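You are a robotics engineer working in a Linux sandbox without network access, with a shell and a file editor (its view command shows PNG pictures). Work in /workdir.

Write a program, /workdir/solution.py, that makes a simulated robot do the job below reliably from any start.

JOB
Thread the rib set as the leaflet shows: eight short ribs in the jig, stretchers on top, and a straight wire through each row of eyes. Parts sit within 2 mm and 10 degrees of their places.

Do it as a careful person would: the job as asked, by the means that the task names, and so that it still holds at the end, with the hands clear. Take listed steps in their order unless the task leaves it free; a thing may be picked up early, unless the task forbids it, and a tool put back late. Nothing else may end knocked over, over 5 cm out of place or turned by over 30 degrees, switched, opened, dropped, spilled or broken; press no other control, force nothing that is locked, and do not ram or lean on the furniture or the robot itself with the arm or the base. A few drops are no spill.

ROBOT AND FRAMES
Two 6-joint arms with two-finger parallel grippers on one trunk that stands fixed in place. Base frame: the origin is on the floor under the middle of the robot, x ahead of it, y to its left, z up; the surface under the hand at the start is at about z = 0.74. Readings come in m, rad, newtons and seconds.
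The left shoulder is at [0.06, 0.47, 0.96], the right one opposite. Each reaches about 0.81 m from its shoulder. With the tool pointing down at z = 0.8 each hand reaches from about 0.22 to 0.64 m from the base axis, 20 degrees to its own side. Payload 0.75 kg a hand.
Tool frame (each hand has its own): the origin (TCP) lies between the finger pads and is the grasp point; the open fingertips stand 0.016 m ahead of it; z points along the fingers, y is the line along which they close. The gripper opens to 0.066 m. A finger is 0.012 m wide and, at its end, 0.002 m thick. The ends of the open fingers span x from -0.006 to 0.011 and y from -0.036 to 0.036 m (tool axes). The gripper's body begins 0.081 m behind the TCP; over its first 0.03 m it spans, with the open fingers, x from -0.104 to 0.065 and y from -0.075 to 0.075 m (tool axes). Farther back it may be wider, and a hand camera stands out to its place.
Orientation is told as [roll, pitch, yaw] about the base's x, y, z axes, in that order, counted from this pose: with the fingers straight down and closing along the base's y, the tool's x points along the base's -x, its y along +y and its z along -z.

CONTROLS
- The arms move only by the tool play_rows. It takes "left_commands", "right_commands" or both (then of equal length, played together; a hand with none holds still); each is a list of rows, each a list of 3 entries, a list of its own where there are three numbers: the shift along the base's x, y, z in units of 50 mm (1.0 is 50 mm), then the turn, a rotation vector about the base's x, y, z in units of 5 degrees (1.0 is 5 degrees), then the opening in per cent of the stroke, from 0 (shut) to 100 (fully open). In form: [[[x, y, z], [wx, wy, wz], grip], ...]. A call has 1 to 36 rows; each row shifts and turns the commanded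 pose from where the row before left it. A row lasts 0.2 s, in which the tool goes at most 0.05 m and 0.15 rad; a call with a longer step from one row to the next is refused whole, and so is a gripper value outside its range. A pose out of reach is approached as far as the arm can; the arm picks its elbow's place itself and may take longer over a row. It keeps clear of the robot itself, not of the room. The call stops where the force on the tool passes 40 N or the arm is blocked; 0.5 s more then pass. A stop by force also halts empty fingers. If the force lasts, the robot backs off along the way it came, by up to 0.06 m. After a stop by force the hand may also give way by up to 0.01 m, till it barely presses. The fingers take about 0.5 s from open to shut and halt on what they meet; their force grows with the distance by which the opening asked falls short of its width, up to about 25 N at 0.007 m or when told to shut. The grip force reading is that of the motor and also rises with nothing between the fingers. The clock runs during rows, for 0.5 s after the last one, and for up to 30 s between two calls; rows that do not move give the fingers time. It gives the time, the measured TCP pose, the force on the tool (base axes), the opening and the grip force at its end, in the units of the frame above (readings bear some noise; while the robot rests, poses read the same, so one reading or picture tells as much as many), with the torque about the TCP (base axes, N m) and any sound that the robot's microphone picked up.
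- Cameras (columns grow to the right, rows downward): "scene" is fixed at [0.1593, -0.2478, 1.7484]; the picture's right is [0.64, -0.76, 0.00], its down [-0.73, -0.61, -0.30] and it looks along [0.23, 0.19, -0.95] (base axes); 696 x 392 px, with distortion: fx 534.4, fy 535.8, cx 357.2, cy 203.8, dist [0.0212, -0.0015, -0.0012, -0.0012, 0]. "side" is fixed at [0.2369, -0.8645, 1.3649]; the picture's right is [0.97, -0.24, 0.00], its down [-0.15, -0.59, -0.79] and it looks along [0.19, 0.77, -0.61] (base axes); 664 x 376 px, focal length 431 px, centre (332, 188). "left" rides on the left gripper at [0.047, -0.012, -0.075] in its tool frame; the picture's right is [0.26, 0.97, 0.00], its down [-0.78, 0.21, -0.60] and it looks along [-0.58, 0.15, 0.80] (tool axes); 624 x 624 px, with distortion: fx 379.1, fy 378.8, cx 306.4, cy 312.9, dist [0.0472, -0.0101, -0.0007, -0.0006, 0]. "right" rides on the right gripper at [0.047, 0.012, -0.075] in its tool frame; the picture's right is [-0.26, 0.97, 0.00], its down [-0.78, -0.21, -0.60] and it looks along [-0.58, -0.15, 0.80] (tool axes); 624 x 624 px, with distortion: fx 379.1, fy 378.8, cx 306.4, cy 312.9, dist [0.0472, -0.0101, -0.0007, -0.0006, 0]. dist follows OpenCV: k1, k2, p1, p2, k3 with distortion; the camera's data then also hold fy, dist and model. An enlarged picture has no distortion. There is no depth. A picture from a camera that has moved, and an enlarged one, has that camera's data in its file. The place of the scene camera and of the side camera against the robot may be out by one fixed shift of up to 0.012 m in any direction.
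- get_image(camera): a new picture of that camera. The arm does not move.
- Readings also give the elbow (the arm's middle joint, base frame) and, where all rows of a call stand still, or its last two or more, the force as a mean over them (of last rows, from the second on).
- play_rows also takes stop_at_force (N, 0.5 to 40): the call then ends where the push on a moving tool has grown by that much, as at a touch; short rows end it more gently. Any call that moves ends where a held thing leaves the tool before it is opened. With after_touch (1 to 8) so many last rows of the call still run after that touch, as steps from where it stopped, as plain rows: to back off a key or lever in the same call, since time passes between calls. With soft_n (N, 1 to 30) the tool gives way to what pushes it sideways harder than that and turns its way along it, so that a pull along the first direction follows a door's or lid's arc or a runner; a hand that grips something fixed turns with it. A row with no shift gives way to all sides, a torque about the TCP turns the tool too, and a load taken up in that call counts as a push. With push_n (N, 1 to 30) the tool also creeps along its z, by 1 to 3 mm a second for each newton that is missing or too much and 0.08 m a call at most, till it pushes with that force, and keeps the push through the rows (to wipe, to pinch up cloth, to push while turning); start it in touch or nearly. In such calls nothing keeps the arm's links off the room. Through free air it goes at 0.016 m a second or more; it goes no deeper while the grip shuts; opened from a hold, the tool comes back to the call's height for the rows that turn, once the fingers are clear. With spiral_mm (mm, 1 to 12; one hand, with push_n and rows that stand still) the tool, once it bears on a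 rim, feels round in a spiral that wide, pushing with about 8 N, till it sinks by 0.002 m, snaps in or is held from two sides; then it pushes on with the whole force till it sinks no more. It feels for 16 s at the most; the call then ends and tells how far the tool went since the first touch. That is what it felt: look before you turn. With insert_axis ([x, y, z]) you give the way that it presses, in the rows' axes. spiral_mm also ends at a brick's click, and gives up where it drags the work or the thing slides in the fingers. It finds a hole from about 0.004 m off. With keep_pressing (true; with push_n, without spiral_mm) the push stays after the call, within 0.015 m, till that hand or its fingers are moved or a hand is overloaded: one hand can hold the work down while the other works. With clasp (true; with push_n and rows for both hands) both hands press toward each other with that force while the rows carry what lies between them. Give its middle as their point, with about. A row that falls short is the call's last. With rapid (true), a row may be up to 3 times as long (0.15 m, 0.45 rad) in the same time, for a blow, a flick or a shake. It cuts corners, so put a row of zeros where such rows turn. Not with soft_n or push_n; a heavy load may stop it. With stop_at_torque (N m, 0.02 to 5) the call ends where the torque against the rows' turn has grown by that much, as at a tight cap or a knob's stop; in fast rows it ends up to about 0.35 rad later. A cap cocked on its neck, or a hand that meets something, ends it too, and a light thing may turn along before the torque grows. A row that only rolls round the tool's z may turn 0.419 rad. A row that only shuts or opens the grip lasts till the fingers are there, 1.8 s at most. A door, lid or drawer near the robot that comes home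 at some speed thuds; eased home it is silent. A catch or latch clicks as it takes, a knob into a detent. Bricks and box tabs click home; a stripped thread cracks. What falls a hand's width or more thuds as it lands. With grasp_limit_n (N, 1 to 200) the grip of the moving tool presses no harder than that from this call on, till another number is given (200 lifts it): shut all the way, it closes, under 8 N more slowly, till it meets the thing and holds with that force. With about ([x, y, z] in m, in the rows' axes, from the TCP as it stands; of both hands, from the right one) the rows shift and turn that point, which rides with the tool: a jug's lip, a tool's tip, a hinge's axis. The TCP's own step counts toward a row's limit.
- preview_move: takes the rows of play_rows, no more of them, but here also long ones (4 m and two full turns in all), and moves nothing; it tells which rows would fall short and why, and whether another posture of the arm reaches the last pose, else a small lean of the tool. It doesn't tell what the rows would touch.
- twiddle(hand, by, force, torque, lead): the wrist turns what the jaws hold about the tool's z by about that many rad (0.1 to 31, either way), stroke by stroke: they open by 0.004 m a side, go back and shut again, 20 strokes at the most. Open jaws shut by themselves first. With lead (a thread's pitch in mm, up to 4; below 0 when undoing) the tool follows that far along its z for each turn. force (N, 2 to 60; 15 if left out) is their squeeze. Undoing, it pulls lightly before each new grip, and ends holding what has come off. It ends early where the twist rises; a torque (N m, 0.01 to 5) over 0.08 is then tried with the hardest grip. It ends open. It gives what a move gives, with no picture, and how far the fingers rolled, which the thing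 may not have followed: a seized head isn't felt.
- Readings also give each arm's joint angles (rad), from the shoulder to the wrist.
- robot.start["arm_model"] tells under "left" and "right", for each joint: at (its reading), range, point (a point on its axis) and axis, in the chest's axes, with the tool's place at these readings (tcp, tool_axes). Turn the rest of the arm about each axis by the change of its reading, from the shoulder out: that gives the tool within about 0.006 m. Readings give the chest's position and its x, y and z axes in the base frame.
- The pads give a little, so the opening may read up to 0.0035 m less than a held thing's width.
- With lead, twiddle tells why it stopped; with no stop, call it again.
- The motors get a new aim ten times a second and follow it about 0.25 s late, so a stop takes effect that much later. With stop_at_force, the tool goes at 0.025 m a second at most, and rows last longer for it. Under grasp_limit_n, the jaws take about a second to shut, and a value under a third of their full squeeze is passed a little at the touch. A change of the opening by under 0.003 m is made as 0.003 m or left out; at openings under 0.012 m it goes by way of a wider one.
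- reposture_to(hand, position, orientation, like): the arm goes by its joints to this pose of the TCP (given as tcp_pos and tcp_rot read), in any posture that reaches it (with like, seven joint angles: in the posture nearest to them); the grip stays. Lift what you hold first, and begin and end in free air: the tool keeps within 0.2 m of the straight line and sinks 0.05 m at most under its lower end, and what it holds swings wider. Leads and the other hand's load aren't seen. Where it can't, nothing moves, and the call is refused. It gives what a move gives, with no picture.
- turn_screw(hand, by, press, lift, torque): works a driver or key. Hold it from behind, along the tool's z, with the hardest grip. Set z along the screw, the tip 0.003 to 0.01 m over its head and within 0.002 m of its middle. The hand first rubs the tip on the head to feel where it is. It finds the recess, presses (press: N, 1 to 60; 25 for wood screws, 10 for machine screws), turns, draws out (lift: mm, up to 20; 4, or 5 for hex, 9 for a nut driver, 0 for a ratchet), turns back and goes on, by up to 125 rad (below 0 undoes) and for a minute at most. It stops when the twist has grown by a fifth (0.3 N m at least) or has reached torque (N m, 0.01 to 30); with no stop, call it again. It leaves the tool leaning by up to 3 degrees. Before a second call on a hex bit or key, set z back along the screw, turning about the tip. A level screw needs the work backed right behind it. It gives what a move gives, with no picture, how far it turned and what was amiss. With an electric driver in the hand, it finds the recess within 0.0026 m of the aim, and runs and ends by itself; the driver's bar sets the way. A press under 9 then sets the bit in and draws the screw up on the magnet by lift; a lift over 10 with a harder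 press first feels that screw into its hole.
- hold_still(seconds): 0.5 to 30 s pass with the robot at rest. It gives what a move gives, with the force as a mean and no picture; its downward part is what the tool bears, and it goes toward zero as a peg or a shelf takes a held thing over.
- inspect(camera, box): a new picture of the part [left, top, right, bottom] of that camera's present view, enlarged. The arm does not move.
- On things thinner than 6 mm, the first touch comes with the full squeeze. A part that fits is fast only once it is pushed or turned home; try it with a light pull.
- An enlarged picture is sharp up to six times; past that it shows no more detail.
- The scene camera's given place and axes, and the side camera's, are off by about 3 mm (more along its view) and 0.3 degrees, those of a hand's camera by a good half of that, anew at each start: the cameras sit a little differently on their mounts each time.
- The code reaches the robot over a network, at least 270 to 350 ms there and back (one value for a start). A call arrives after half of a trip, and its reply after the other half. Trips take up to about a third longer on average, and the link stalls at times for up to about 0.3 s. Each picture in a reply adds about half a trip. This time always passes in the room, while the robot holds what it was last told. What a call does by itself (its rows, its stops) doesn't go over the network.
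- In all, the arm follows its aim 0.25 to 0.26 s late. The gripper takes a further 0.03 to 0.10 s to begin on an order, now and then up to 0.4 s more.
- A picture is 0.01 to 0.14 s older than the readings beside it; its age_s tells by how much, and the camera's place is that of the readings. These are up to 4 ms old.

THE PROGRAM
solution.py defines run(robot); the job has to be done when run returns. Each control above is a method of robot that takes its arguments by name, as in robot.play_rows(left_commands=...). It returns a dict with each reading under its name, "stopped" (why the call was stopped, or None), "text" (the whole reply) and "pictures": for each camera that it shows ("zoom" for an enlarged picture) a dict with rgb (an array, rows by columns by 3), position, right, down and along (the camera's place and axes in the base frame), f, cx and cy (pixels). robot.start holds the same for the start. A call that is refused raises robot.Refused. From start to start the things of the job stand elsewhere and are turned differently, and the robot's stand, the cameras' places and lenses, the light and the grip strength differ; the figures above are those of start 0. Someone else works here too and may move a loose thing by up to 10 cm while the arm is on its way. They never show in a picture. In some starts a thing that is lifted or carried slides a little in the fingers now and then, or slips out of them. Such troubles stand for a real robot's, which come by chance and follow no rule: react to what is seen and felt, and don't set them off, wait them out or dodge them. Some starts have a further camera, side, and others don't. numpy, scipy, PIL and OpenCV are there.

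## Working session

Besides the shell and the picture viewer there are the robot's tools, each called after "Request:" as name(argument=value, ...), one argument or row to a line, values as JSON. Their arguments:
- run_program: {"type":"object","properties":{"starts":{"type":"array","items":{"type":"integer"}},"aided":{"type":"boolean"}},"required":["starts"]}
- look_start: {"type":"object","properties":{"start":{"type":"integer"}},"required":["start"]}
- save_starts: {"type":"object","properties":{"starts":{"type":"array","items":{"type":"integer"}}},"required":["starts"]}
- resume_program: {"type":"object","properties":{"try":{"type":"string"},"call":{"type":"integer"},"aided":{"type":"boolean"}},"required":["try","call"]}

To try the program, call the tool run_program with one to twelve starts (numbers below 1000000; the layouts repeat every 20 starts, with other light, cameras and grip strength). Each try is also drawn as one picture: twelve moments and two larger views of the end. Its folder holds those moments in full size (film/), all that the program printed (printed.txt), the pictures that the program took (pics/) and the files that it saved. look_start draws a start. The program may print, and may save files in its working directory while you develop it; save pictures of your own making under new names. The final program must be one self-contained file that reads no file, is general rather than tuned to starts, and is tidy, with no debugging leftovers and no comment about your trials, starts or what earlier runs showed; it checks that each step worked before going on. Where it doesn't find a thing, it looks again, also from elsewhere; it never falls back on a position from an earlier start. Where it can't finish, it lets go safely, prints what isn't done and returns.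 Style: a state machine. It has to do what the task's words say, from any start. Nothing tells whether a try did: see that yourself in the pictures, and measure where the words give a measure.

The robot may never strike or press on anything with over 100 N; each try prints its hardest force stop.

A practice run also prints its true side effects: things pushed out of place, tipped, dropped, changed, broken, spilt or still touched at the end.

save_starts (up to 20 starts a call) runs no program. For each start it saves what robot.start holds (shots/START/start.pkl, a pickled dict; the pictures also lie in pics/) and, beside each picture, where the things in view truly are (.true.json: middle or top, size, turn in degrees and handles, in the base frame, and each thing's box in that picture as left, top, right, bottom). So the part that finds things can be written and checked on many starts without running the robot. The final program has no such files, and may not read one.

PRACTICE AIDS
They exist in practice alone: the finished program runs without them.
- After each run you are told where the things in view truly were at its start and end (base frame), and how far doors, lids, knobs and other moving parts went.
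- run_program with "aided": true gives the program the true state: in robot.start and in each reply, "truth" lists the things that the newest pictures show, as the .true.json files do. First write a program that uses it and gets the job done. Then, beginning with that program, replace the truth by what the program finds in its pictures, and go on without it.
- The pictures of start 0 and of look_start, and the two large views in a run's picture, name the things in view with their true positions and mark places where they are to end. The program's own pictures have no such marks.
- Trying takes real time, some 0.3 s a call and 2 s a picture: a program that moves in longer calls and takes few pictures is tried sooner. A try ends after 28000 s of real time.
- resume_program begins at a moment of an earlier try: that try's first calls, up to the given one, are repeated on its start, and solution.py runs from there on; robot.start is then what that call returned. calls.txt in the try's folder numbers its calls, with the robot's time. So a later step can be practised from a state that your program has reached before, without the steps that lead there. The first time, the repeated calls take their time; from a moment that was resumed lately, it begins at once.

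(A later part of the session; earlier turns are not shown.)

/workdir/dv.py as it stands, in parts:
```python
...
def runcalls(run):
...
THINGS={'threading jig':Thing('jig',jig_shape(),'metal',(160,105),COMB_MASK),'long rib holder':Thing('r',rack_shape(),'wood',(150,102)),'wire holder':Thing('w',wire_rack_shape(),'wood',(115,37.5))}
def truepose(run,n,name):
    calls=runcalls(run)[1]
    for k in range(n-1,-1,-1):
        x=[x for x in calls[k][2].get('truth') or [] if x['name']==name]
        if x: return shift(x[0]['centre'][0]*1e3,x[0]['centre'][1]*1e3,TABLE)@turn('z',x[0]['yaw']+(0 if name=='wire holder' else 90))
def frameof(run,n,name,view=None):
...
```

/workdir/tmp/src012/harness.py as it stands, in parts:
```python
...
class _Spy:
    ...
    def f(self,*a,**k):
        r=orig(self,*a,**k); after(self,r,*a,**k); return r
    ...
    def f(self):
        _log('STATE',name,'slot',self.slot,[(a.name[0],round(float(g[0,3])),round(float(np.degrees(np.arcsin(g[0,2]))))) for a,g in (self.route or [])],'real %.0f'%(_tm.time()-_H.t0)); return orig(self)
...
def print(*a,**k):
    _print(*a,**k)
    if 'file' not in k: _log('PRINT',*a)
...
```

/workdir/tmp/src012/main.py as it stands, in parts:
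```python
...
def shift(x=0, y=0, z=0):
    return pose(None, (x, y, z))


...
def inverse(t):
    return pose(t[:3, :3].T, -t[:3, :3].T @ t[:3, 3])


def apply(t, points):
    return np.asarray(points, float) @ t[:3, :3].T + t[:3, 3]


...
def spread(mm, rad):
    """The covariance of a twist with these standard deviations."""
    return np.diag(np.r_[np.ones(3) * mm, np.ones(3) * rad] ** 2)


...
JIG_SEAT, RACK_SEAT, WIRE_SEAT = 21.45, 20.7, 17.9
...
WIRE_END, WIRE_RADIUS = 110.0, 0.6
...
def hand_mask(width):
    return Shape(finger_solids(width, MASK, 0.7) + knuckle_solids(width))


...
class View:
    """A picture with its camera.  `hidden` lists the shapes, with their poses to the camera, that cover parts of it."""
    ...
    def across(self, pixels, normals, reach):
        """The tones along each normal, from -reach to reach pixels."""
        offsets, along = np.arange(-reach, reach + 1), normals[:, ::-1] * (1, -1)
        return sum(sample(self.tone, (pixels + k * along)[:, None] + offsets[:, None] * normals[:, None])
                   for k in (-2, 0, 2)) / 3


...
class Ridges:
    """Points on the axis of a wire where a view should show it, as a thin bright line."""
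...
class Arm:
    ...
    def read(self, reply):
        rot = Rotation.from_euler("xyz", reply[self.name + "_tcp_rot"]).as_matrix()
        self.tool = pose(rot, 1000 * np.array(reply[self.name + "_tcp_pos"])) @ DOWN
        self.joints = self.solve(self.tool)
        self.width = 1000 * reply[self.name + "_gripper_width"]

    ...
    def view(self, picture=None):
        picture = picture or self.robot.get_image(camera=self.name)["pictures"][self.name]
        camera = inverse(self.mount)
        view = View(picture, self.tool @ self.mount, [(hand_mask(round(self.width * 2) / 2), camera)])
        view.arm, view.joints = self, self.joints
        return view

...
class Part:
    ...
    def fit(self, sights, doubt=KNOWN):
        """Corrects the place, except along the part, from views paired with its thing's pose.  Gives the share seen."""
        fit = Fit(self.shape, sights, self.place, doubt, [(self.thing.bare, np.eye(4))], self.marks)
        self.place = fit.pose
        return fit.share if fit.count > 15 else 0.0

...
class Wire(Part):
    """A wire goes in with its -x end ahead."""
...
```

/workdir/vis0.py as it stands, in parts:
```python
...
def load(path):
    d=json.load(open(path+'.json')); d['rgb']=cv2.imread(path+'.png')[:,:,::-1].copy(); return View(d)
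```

View /workdir/tmp/m.png

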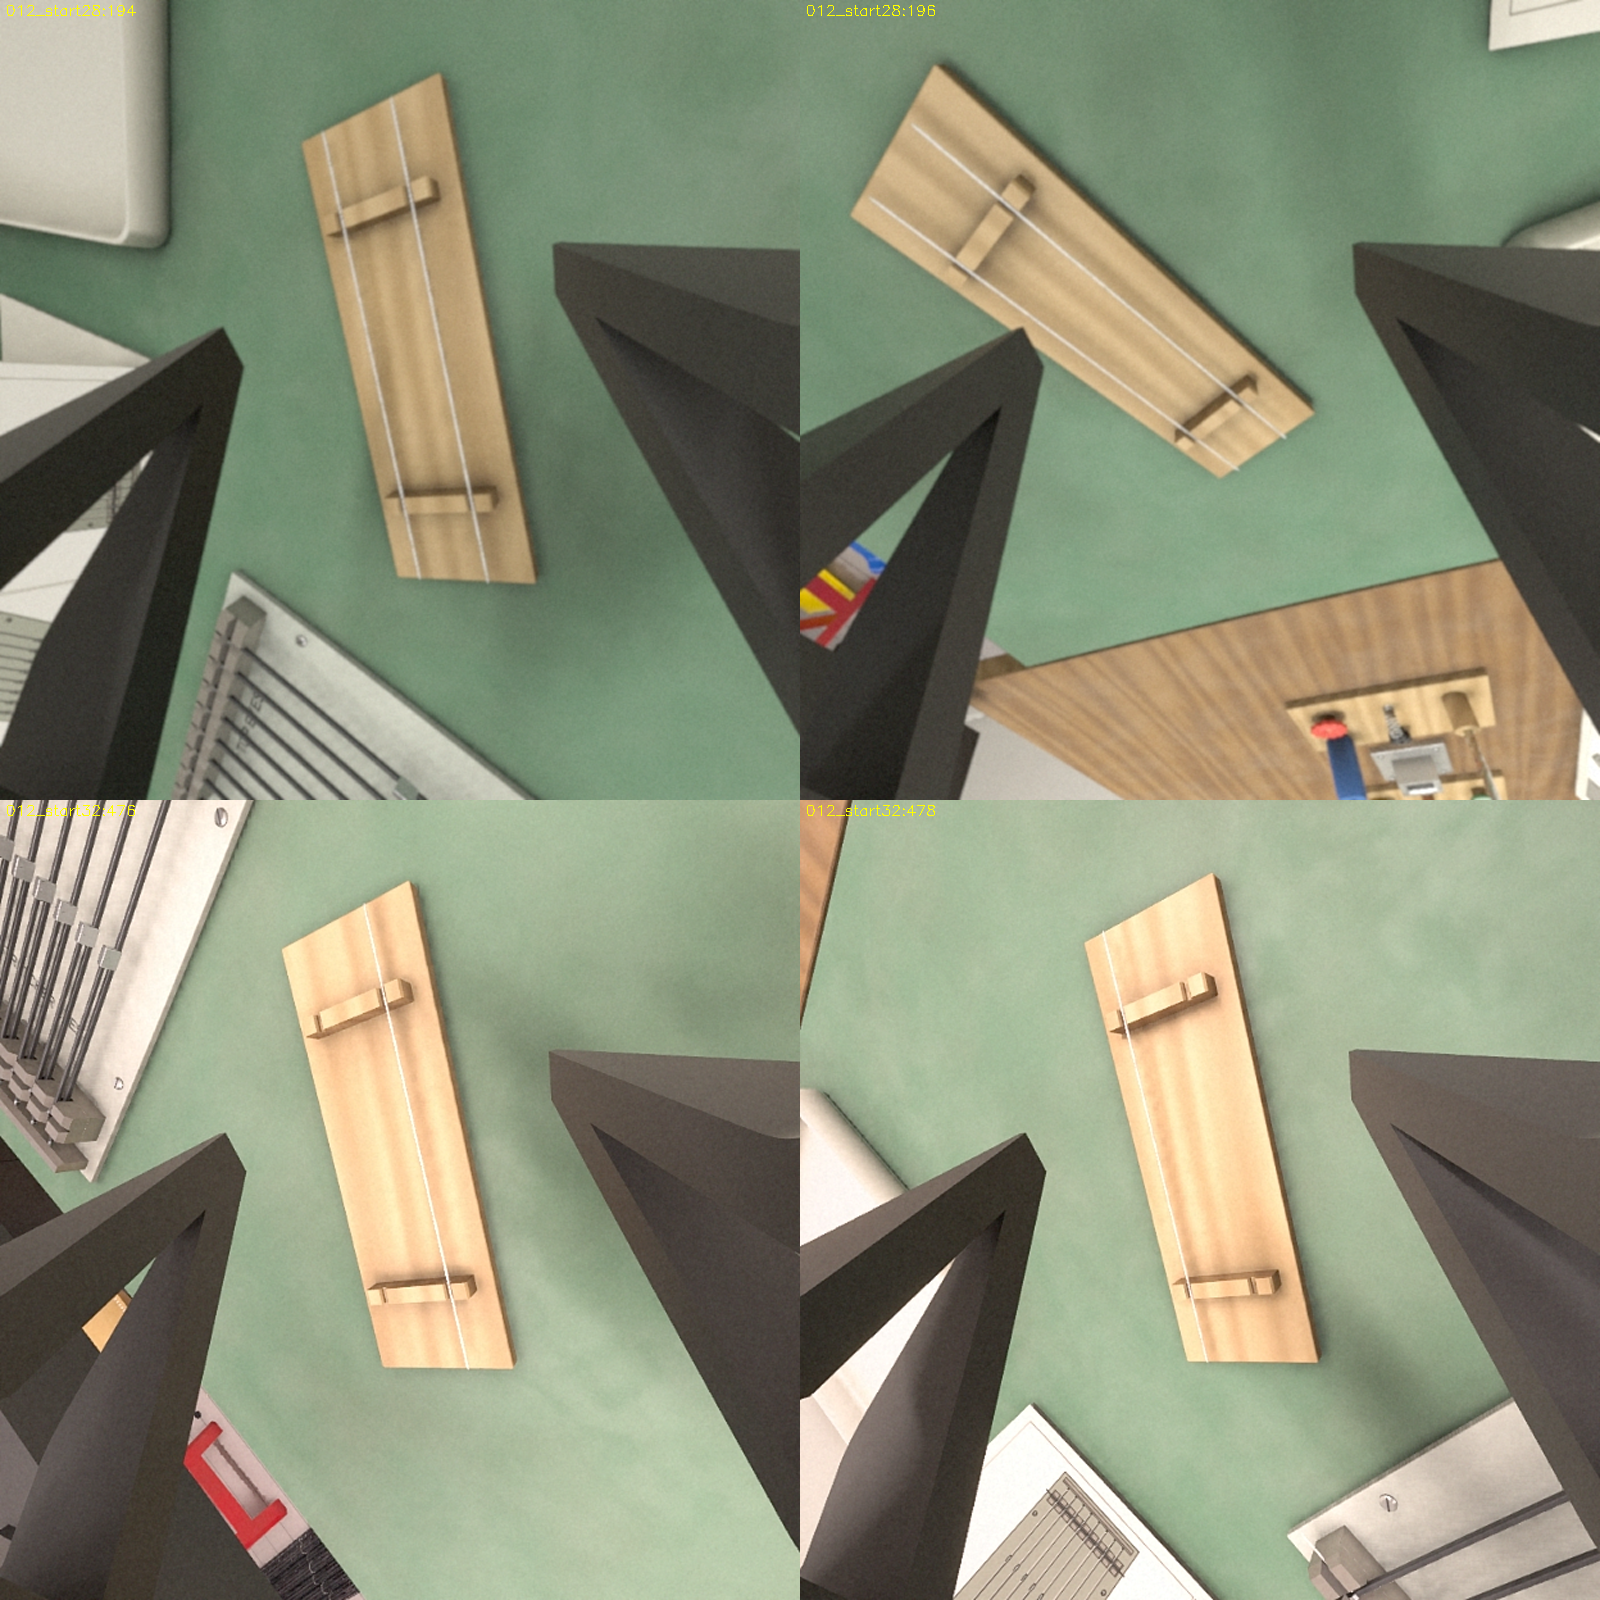

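```bash
cd /workdir; cat > tmp/wcollect.py <<'EOF'
from dv import *
import sys
out=[]
for d in sorted(glob.glob('runs/012_start*')+glob.glob('runs/011_start*')):
    run=os.path.basename(d); L=open(d+'/log.txt').read().split('\n'); cur=None; groups=[]
    for l in L:
        if 'STATE take_wire' in l: cur=[]; groups.append(cur)
        elif 'STATE' in l or 'doubt r wire holder' in l: cur=None
        elif cur is not None and 'sight wire holder ok' in l: cur.append(int(l.split()[0]))
    for g in [g for g in groups if g][::2][:3]:
        sights=[]
        for n in g:
            try: v,fr,f=frameof(run,n,'wire holder')
            except Exception as e: print(run,n,e); continue
            if f.share>.6: v.arm=None; sights.append((n,v,fr))
        if not sights: continue
        P=truepose(run,g[0],'wire holder'); calls=runcalls(run)[1]
        T=[c[2]['truth'] for c in calls[:g[-1]] if c[2].get('truth')][-1]
        ws=[apply(inverse(P),np.array(x['centre'])*1e3) for x in T if x['name']=='straight wire']
        ws=[w for w in ws if abs(w[1])<25 and abs(w[0])<40]
        out.append((run,[(n,v.rgb,{k:getattr(v,k) for k in('f','centre','dist','place')},v.hidden[0][1],fr) for n,v,fr in sights],ws))
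        print(run,g,np.round(ws,1).tolist(),flush=True)
pickle.dump(out,open('tmp/wviews.pkl','wb'))
EOF
time python3 - < tmp/wcollect.py
```

```text
011_start13 [198] [[-0.0, 17.3, 18.5], [-0.2, -18.2, 18.5]]
011_start14 [197] [[0.2, 18.2, 18.5], [-0.2, -18.2, 18.5]]
011_start15 [319] [[0.4, 18.0, 18.5], [-0.4, -18.0, 18.5]]
011_start16 [201] [[-0.5, 18.0, 18.5], [-0.4, -18.4, 18.5]]
011_start18 [159] [[-0.4, 18.0, 18.5], [-0.6, -18.0, 18.5]]
011_start19 [170] [[-0.7, 18.1, 18.5], [-0.2, -17.0, 18.5]]
011_start21 [173] [[1.1, 18.4, 18.5], [0.1, -17.7, 18.5]]
011_start23 [189] [[0.2, 17.5, 18.5], [0.2, -18.4, 18.5]]
012_start26 [270, 272] [[0.4, 18.0, 18.5], [-0.4, -18.0, 18.5]]
012_start26 [347, 349] [[0.4, 18.0, 18.5], [-0.4, -18.0, 18.5]]
012_start26 [442, 444] [[-0.3, -19.0, 18.5]]
012_start27 [211, 213] [[-0.1, 18.0, 18.5], [0.1, -18.0, 18.5]]
012_start27 [287, 289] [[-0.1, 18.0, 18.5], [0.1, -18.0, 18.5]]
012_start27 [484, 486] [[-0.2, -17.0, 18.5]]
012_start28 [194, 196] [[0.4, 17.1, 18.5], [0.1, -18.4, 18.5]]
012_start28 [272, 274] [[-0.1, 18.4, 18.5], [0.1, -18.4, 18.5]]
012_start28 [340, 342] [[-2.4, 17.3, 18.5], [-0.7, -17.1, 18.5]]
012_start29 [223, 225] [[-0.3, 18.0, 18.5], [-0.7, -18.0, 18.5]]
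012_start29 [301, 303] [[-0.6, 18.0, 18.5], [-0.4, -18.0, 18.5]]
012_start29 [395, 397] [[0.4, 18.0, 18.5]]
012_start31 [259, 261] [[-0.4, 17.1, 18.5], [-0.1, -18.4, 18.5]]
012_start31 [333, 335] [[0.1, 18.4, 18.5], [0.8, -18.0, 18.5]]
012_start31 [410, 412] [[-0.4, 17.1, 18.5], [0.8, -18.0, 18.5]]
012_start32 [270, 272] [[0.7, 17.8, 18.5], [0.7, -18.0, 18.5]]
012_start32 [349, 351] [[0.7, 17.8, 18.5], [3.3, -19.9, 19.5]]
012_start32 [423, 425] [[0.1, 18.6, 18.5], [1.9, -19.6, 19.5]]
012_start33 [216, 218] [[-0.0, 17.3, 18.5], [-0.2, -18.2, 18.5]]
012_start33 [291, 293] [[-1.1, 18.4, 18.5], [0.1, -18.2, 18.5]]
012_start33 [395, 397] [[-0.2, -18.2, 18.5]]
012_start34 [328, 330] [[0.2, 18.2, 18.5], [0.0, -17.3, 18.5]]
012_start34 [399, 401] [[-1.0, 19.4, 19.5], [0.1, -18.2, 18.5]]
012_start34 [490, 492] [[0.5, -18.2, 18.5]]
012_start35 [215, 217] [[0.4, 18.0, 18.5], [-0.4, -18.0, 18.5]]
012_start35 [293, 295] [[0.1, 17.0, 18.5], [1.0, -19.0, 18.5]]
012_start35 [404, 406] [[0.1, 17.0, 18.5]]
real	0m16.196s
user	0m26.776s
sys	0m0.740s
```

```bash
cd /workdir; cat > tmp/wt.py <<'EOF'
from dv import *
import main
D=pickle.load(open('tmp/wviews.pkl','rb'))
W=THINGS['wire holder']
def mk(rgb,at,cam):
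    v=View(dict(rgb=rgb,f=at['f'][0],fy=at['f'][1],cx=at['centre'][0],cy=at['centre'][1],dist=at['dist']),at['place'],[(hand_mask(66),cam)]); return v
MIX=np.array([0,0,1.])
def strength(self, reach):
    light = self.view.across(self.pixels, self.normals, reach + 13)@MIX
    rows, at = np.arange(len(light))[:, None], np.arange(12, 2 * reach + 15)
    flanks = [light[rows, at + way * self.flank[:, None]] for way in (-1, 1)]
    return light[:, at] - np.maximum(*flanks)
Ridges.strength=strength
def wire_end2(view, place, way, others):
    past = np.arange(-45, 30, 0.25)
    line = Ridges(view, None, place, others, way * (WIRE_END + past))
    if len(line) < 40: return None
    past, bright = past[line.shown], line.strength(1).max(1)
    level=np.clip(np.percentile(bright,70)*0.5,0.02,0.07)
    last = np.cumsum(np.minimum(bright, 2*level) - level).argmax()
    clear = 10 < last < len(past) - 10 and past[last + 10] - past[last - 10] < 5.5
    return (past[last] - 0.4 if clear else None), level
for mix in ((0,0,1.),(-.5,0,1.5)):
  MIX=np.array(mix); E=[]
  for run,views,ws in D:
    sights=[(mk(rgb,at,cam),fr) for n,rgb,at,cam,fr in views]
    for w in ws:
        wire=Wire(W,shift(0,18*np.sign(w[1]),WIRE_SEAT)); sh=wire.fit(sights, spread((1, 1.5, 0.8), (0.01, 0.004, 0.012)))
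        r=[];lv=[]
        for v,fr in sights:
            for way in (1,-1):
                x=wire_end2(v,fr@wire.place,way,[(W.cover,fr)]); r.append(np.nan if x is None or x[0] is None else x[0]); lv.append(np.nan if x is None else x[1])
        E+=list(np.array(r)-np.tile([w[0],-w[0]],len(sights)))
        if mix[0]==0: print(run,views[0][0],'share %.2f'%sh,'true %.1f'%w[0],np.array(r),np.array(lv))
  E=np.array(E); print(mix,np.isnan(E).sum(),np.nanmedian(E),np.nanstd(E),np.nanmax(np.abs(E)))
EOF
time python3 - < tmp/wt.py
```

```text
011_start13 198 share 0.98 true -0.0 [0.35 0.85] [0.07 0.07]
011_start13 198 share 0.99 true -0.2 [0.35 0.6 ] [0.07 0.07]
011_start14 197 share 0.94 true 0.2 [-0.15 -0.65] [0.07 0.06]
011_start14 197 share 0.96 true -0.2 [-0.4  -0.65] [0.07 0.07]
011_start15 319 share 0.90 true 0.4 [-1.15 -0.9 ] [0.05 0.06]
011_start15 319 share 0.95 true -0.4 [-1.65 -0.65] [0.07 0.07]
011_start16 201 share 0.98 true -0.5 [-0.4 -0.4] [0.07 0.07]
011_start16 201 share 0.96 true -0.4 [-0.4   0.35] [0.07 0.07]
011_start18 159 share 0.96 true -0.4 [-0.4  -0.15] [0.07 0.07]
011_start18 159 share 0.98 true -0.6 [0.1 0.6] [0.07 0.07]
011_start19 170 share 0.97 true -0.7 [ 0.1 -0.4] [0.07 0.07]
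011_start19 170 share 0.97 true -0.2 [0.1 0.1] [0.07 0.07]
011_start21 173 share 0.94 true 1.1 [-0.9 -0.4] [0.07 0.07]
011_start21 173 share 0.95 true 0.1 [ 0.35 -0.15] [0.07 0.07]
011_start23 189 share 0.97 true 0.2 [ 0.1 -0.4] [0.07 0.07]
011_start23 189 share 0.98 true 0.2 [ 0.35 -0.15] [0.07 0.07]
012_start26 270 share 0.97 true 0.4 [ 0.35  0.1  -0.15  0.35] [0.07 0.07 0.07 0.07]
012_start26 270 share 0.98 true -0.4 [ 0.6   0.6  -0.65  0.1 ] [0.07 0.07 0.07 0.07]
012_start26 347 share 0.99 true 0.4 [ 0.35 -0.4   1.1  -0.4 ] [0.07 0.07 0.07 0.07]
012_start26 347 share 0.99 true -0.4 [ 0.35  0.35 -0.4  -0.65] [0.07 0.07 0.07 0.07]
012_start26 442 share 0.98 true -0.3 [-0.4  -0.4   0.6  -0.65] [0.07 0.07 0.07 0.07]
012_start27 211 share 0.97 true -0.1 [-0.4   0.1  -0.15  0.35] [0.07 0.07 0.07 0.07]
012_start27 211 share 0.97 true 0.1 [ 0.6  0.1 -0.9  0.1] [0.07 0.07 0.07 0.07]
012_start27 287 share 0.98 true -0.1 [-0.65 -0.4  -0.15 -0.4 ] [0.07 0.07 0.07 0.07]
012_start27 287 share 0.98 true 0.1 [-0.4   0.35 -0.15 -0.15] [0.07 0.07 0.07 0.07]
012_start27 484 share 0.99 true -0.2 [-0.9  -0.4   0.6  -0.15] [0.07 0.07 0.07 0.07]
012_start28 194 share 0.95 true 0.4 [-0.65 -0.4   0.1  -0.65] [0.07 0.07 0.06 0.07]
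012_start28 194 share 0.96 true 0.1 [-1.15  0.35  0.1  -1.15] [0.07 0.07 0.05 0.07]
012_start28 272 share 0.97 true -0.1 [-2.65  0.1  -0.4   0.1 ] [0.07 0.07 0.06 0.07]
012_start28 272 share 0.96 true 0.1 [-0.65 -0.15 -0.15 -0.65] [0.07 0.07 0.06 0.07]
012_start28 340 share 0.97 true -2.4 [-3.4   1.35 -2.9   0.85] [0.07 0.07 0.06 0.07]
012_start28 340 share 0.98 true -0.7 [-0.15 -0.4  -0.15 -0.9 ] [0.07 0.07 0.06 0.07]
012_start29 223 share 0.97 true -0.3 [-1.15  0.6  -0.65  0.6 ] [0.07 0.07 0.07 0.07]
012_start29 223 share 0.97 true -0.7 [-0.15  0.85 -0.15  0.1 ] [0.07 0.07 0.07 0.07]
012_start29 301 share 0.98 true -0.6 [-0.4   0.1  -0.4   0.35] [0.07 0.07 0.07 0.07]
012_start29 301 share 0.98 true -0.4 [-0.15  0.85 -0.65  0.85] [0.07 0.07 0.07 0.07]
012_start29 395 share 0.98 true 0.4 [-0.15  0.1   0.1   0.35] [0.07 0.07 0.07 0.07]
012_start31 259 share 0.94 true -0.4 [-2.15  0.35 -0.9   0.1 ] [0.06 0.06 0.07 0.06]
012_start31 259 share 0.95 true -0.1 [-1.65  0.35 -0.4   0.35] [0.07 0.07 0.07 0.05]
012_start31 333 share 0.96 true 0.1 [-0.65  0.1  -1.15  0.1 ] [0.07 0.07 0.07 0.06]
012_start31 333 share 0.97 true 0.8 [ 0.35 -0.15 -0.15  0.1 ] [0.07 0.07 0.07 0.07]
012_start31 410 share 0.97 true -0.4 [-1.15 -0.15 -1.15  0.35] [0.07 0.07 0.07 0.06]
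012_start31 410 share 0.97 true 0.8 [ 1.1 -0.4  0.1 -0.4] [0.07 0.07 0.07 0.05]
012_start32 270 share 0.95 true 0.7 [-2.4  0.1 -1.4  0.1] [0.06 0.06 0.07 0.07]
012_start32 270 share 0.95 true 0.7 [-1.4   0.85 -0.65  0.6 ] [0.07 0.07 0.07 0.05]
012_start32 349 share 0.95 true 0.7 [-0.4   0.35 -0.9   0.85] [0.06 0.05 0.07 0.07]
012_start32 349 share 0.95 true 3.3 [ 2.6  -3.9   2.85 -3.9 ] [0.07 0.07 0.07 0.06]
012_start32 423 share 0.95 true 0.1 [-1.9  -0.15 -0.9   0.6 ] [0.06 0.05 0.07 0.07]
012_start32 423 share 0.96 true 1.9 [ 2.1  -2.65  1.6  -1.65] [0.07 0.07 0.07 0.07]
012_start33 216 share 0.96 true -0.0 [-0.65 -0.15 -0.9  -0.4 ] [0.07 0.07 0.07 0.07]
012_start33 216 share 0.97 true -0.2 [ 0.35  0.35 -0.15  0.1 ] [0.07 0.07 0.07 0.07]
012_start33 291 share 0.98 true -1.1 [-2.15  1.35 -1.65  1.1 ] [0.07 0.07 0.07 0.07]
012_start33 291 share 0.99 true 0.1 [-0.4   0.1   0.35  0.35] [0.07 0.07 0.07 0.07]
012_start33 395 share 0.98 true -0.2 [ 0.35  0.35  0.35 -0.4 ] [0.07 0.07 0.07 0.07]
012_start34 328 share 0.96 true 0.2 [ 0.6  -0.15 -2.4  -0.65] [0.07 0.07 0.07 0.07]
012_start34 328 share 0.97 true 0.0 [ 0.1  -0.65 -1.4  -0.15] [0.07 0.07 0.07 0.07]
012_start34 399 share 0.97 true -1.0 [-2.4  -0.4  -2.15  0.85] [0.07 0.07 0.07 0.07]
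012_start34 399 share 0.98 true 0.1 [ 0.35  0.1  -1.15  0.35] [0.07 0.07 0.07 0.07]
012_start34 490 share 0.98 true 0.5 [-1.65 -0.4   0.6  -0.15] [0.07 0.07 0.07 0.07]
012_start35 215 share 0.94 true 0.4 [ 0.1  -1.65 -0.65 -0.65] [0.06 0.07 0.07 0.07]
012_start35 215 share 0.96 true -0.4 [ 0.6   0.35 -1.65 -0.65] [0.07 0.07 0.07 0.06]
012_start35 293 share 0.98 true 0.1 [-2.65  0.1  -0.9  -0.4 ] [0.07 0.07 0.07 0.07]
012_start35 293 share 0.96 true 1.0 [ 1.1 -0.9  1.1 -2.4] [0.07 0.07 0.07 0.06]
012_start35 404 share 0.98 true 0.1 [-1.4  -0.4  -1.9  -0.15] [0.07 0.07 0.06 0.07]
(0, 0, 1.0) 0 -0.11095810211733126 0.7813110515883661 3.070193406029803
(-0.5, 0, 1.5) 0 0.15589564152565172 0.64379877029424 2.570193406029803
real	0m7.586s
user	0m13.832s
sys	0m0.673s
```

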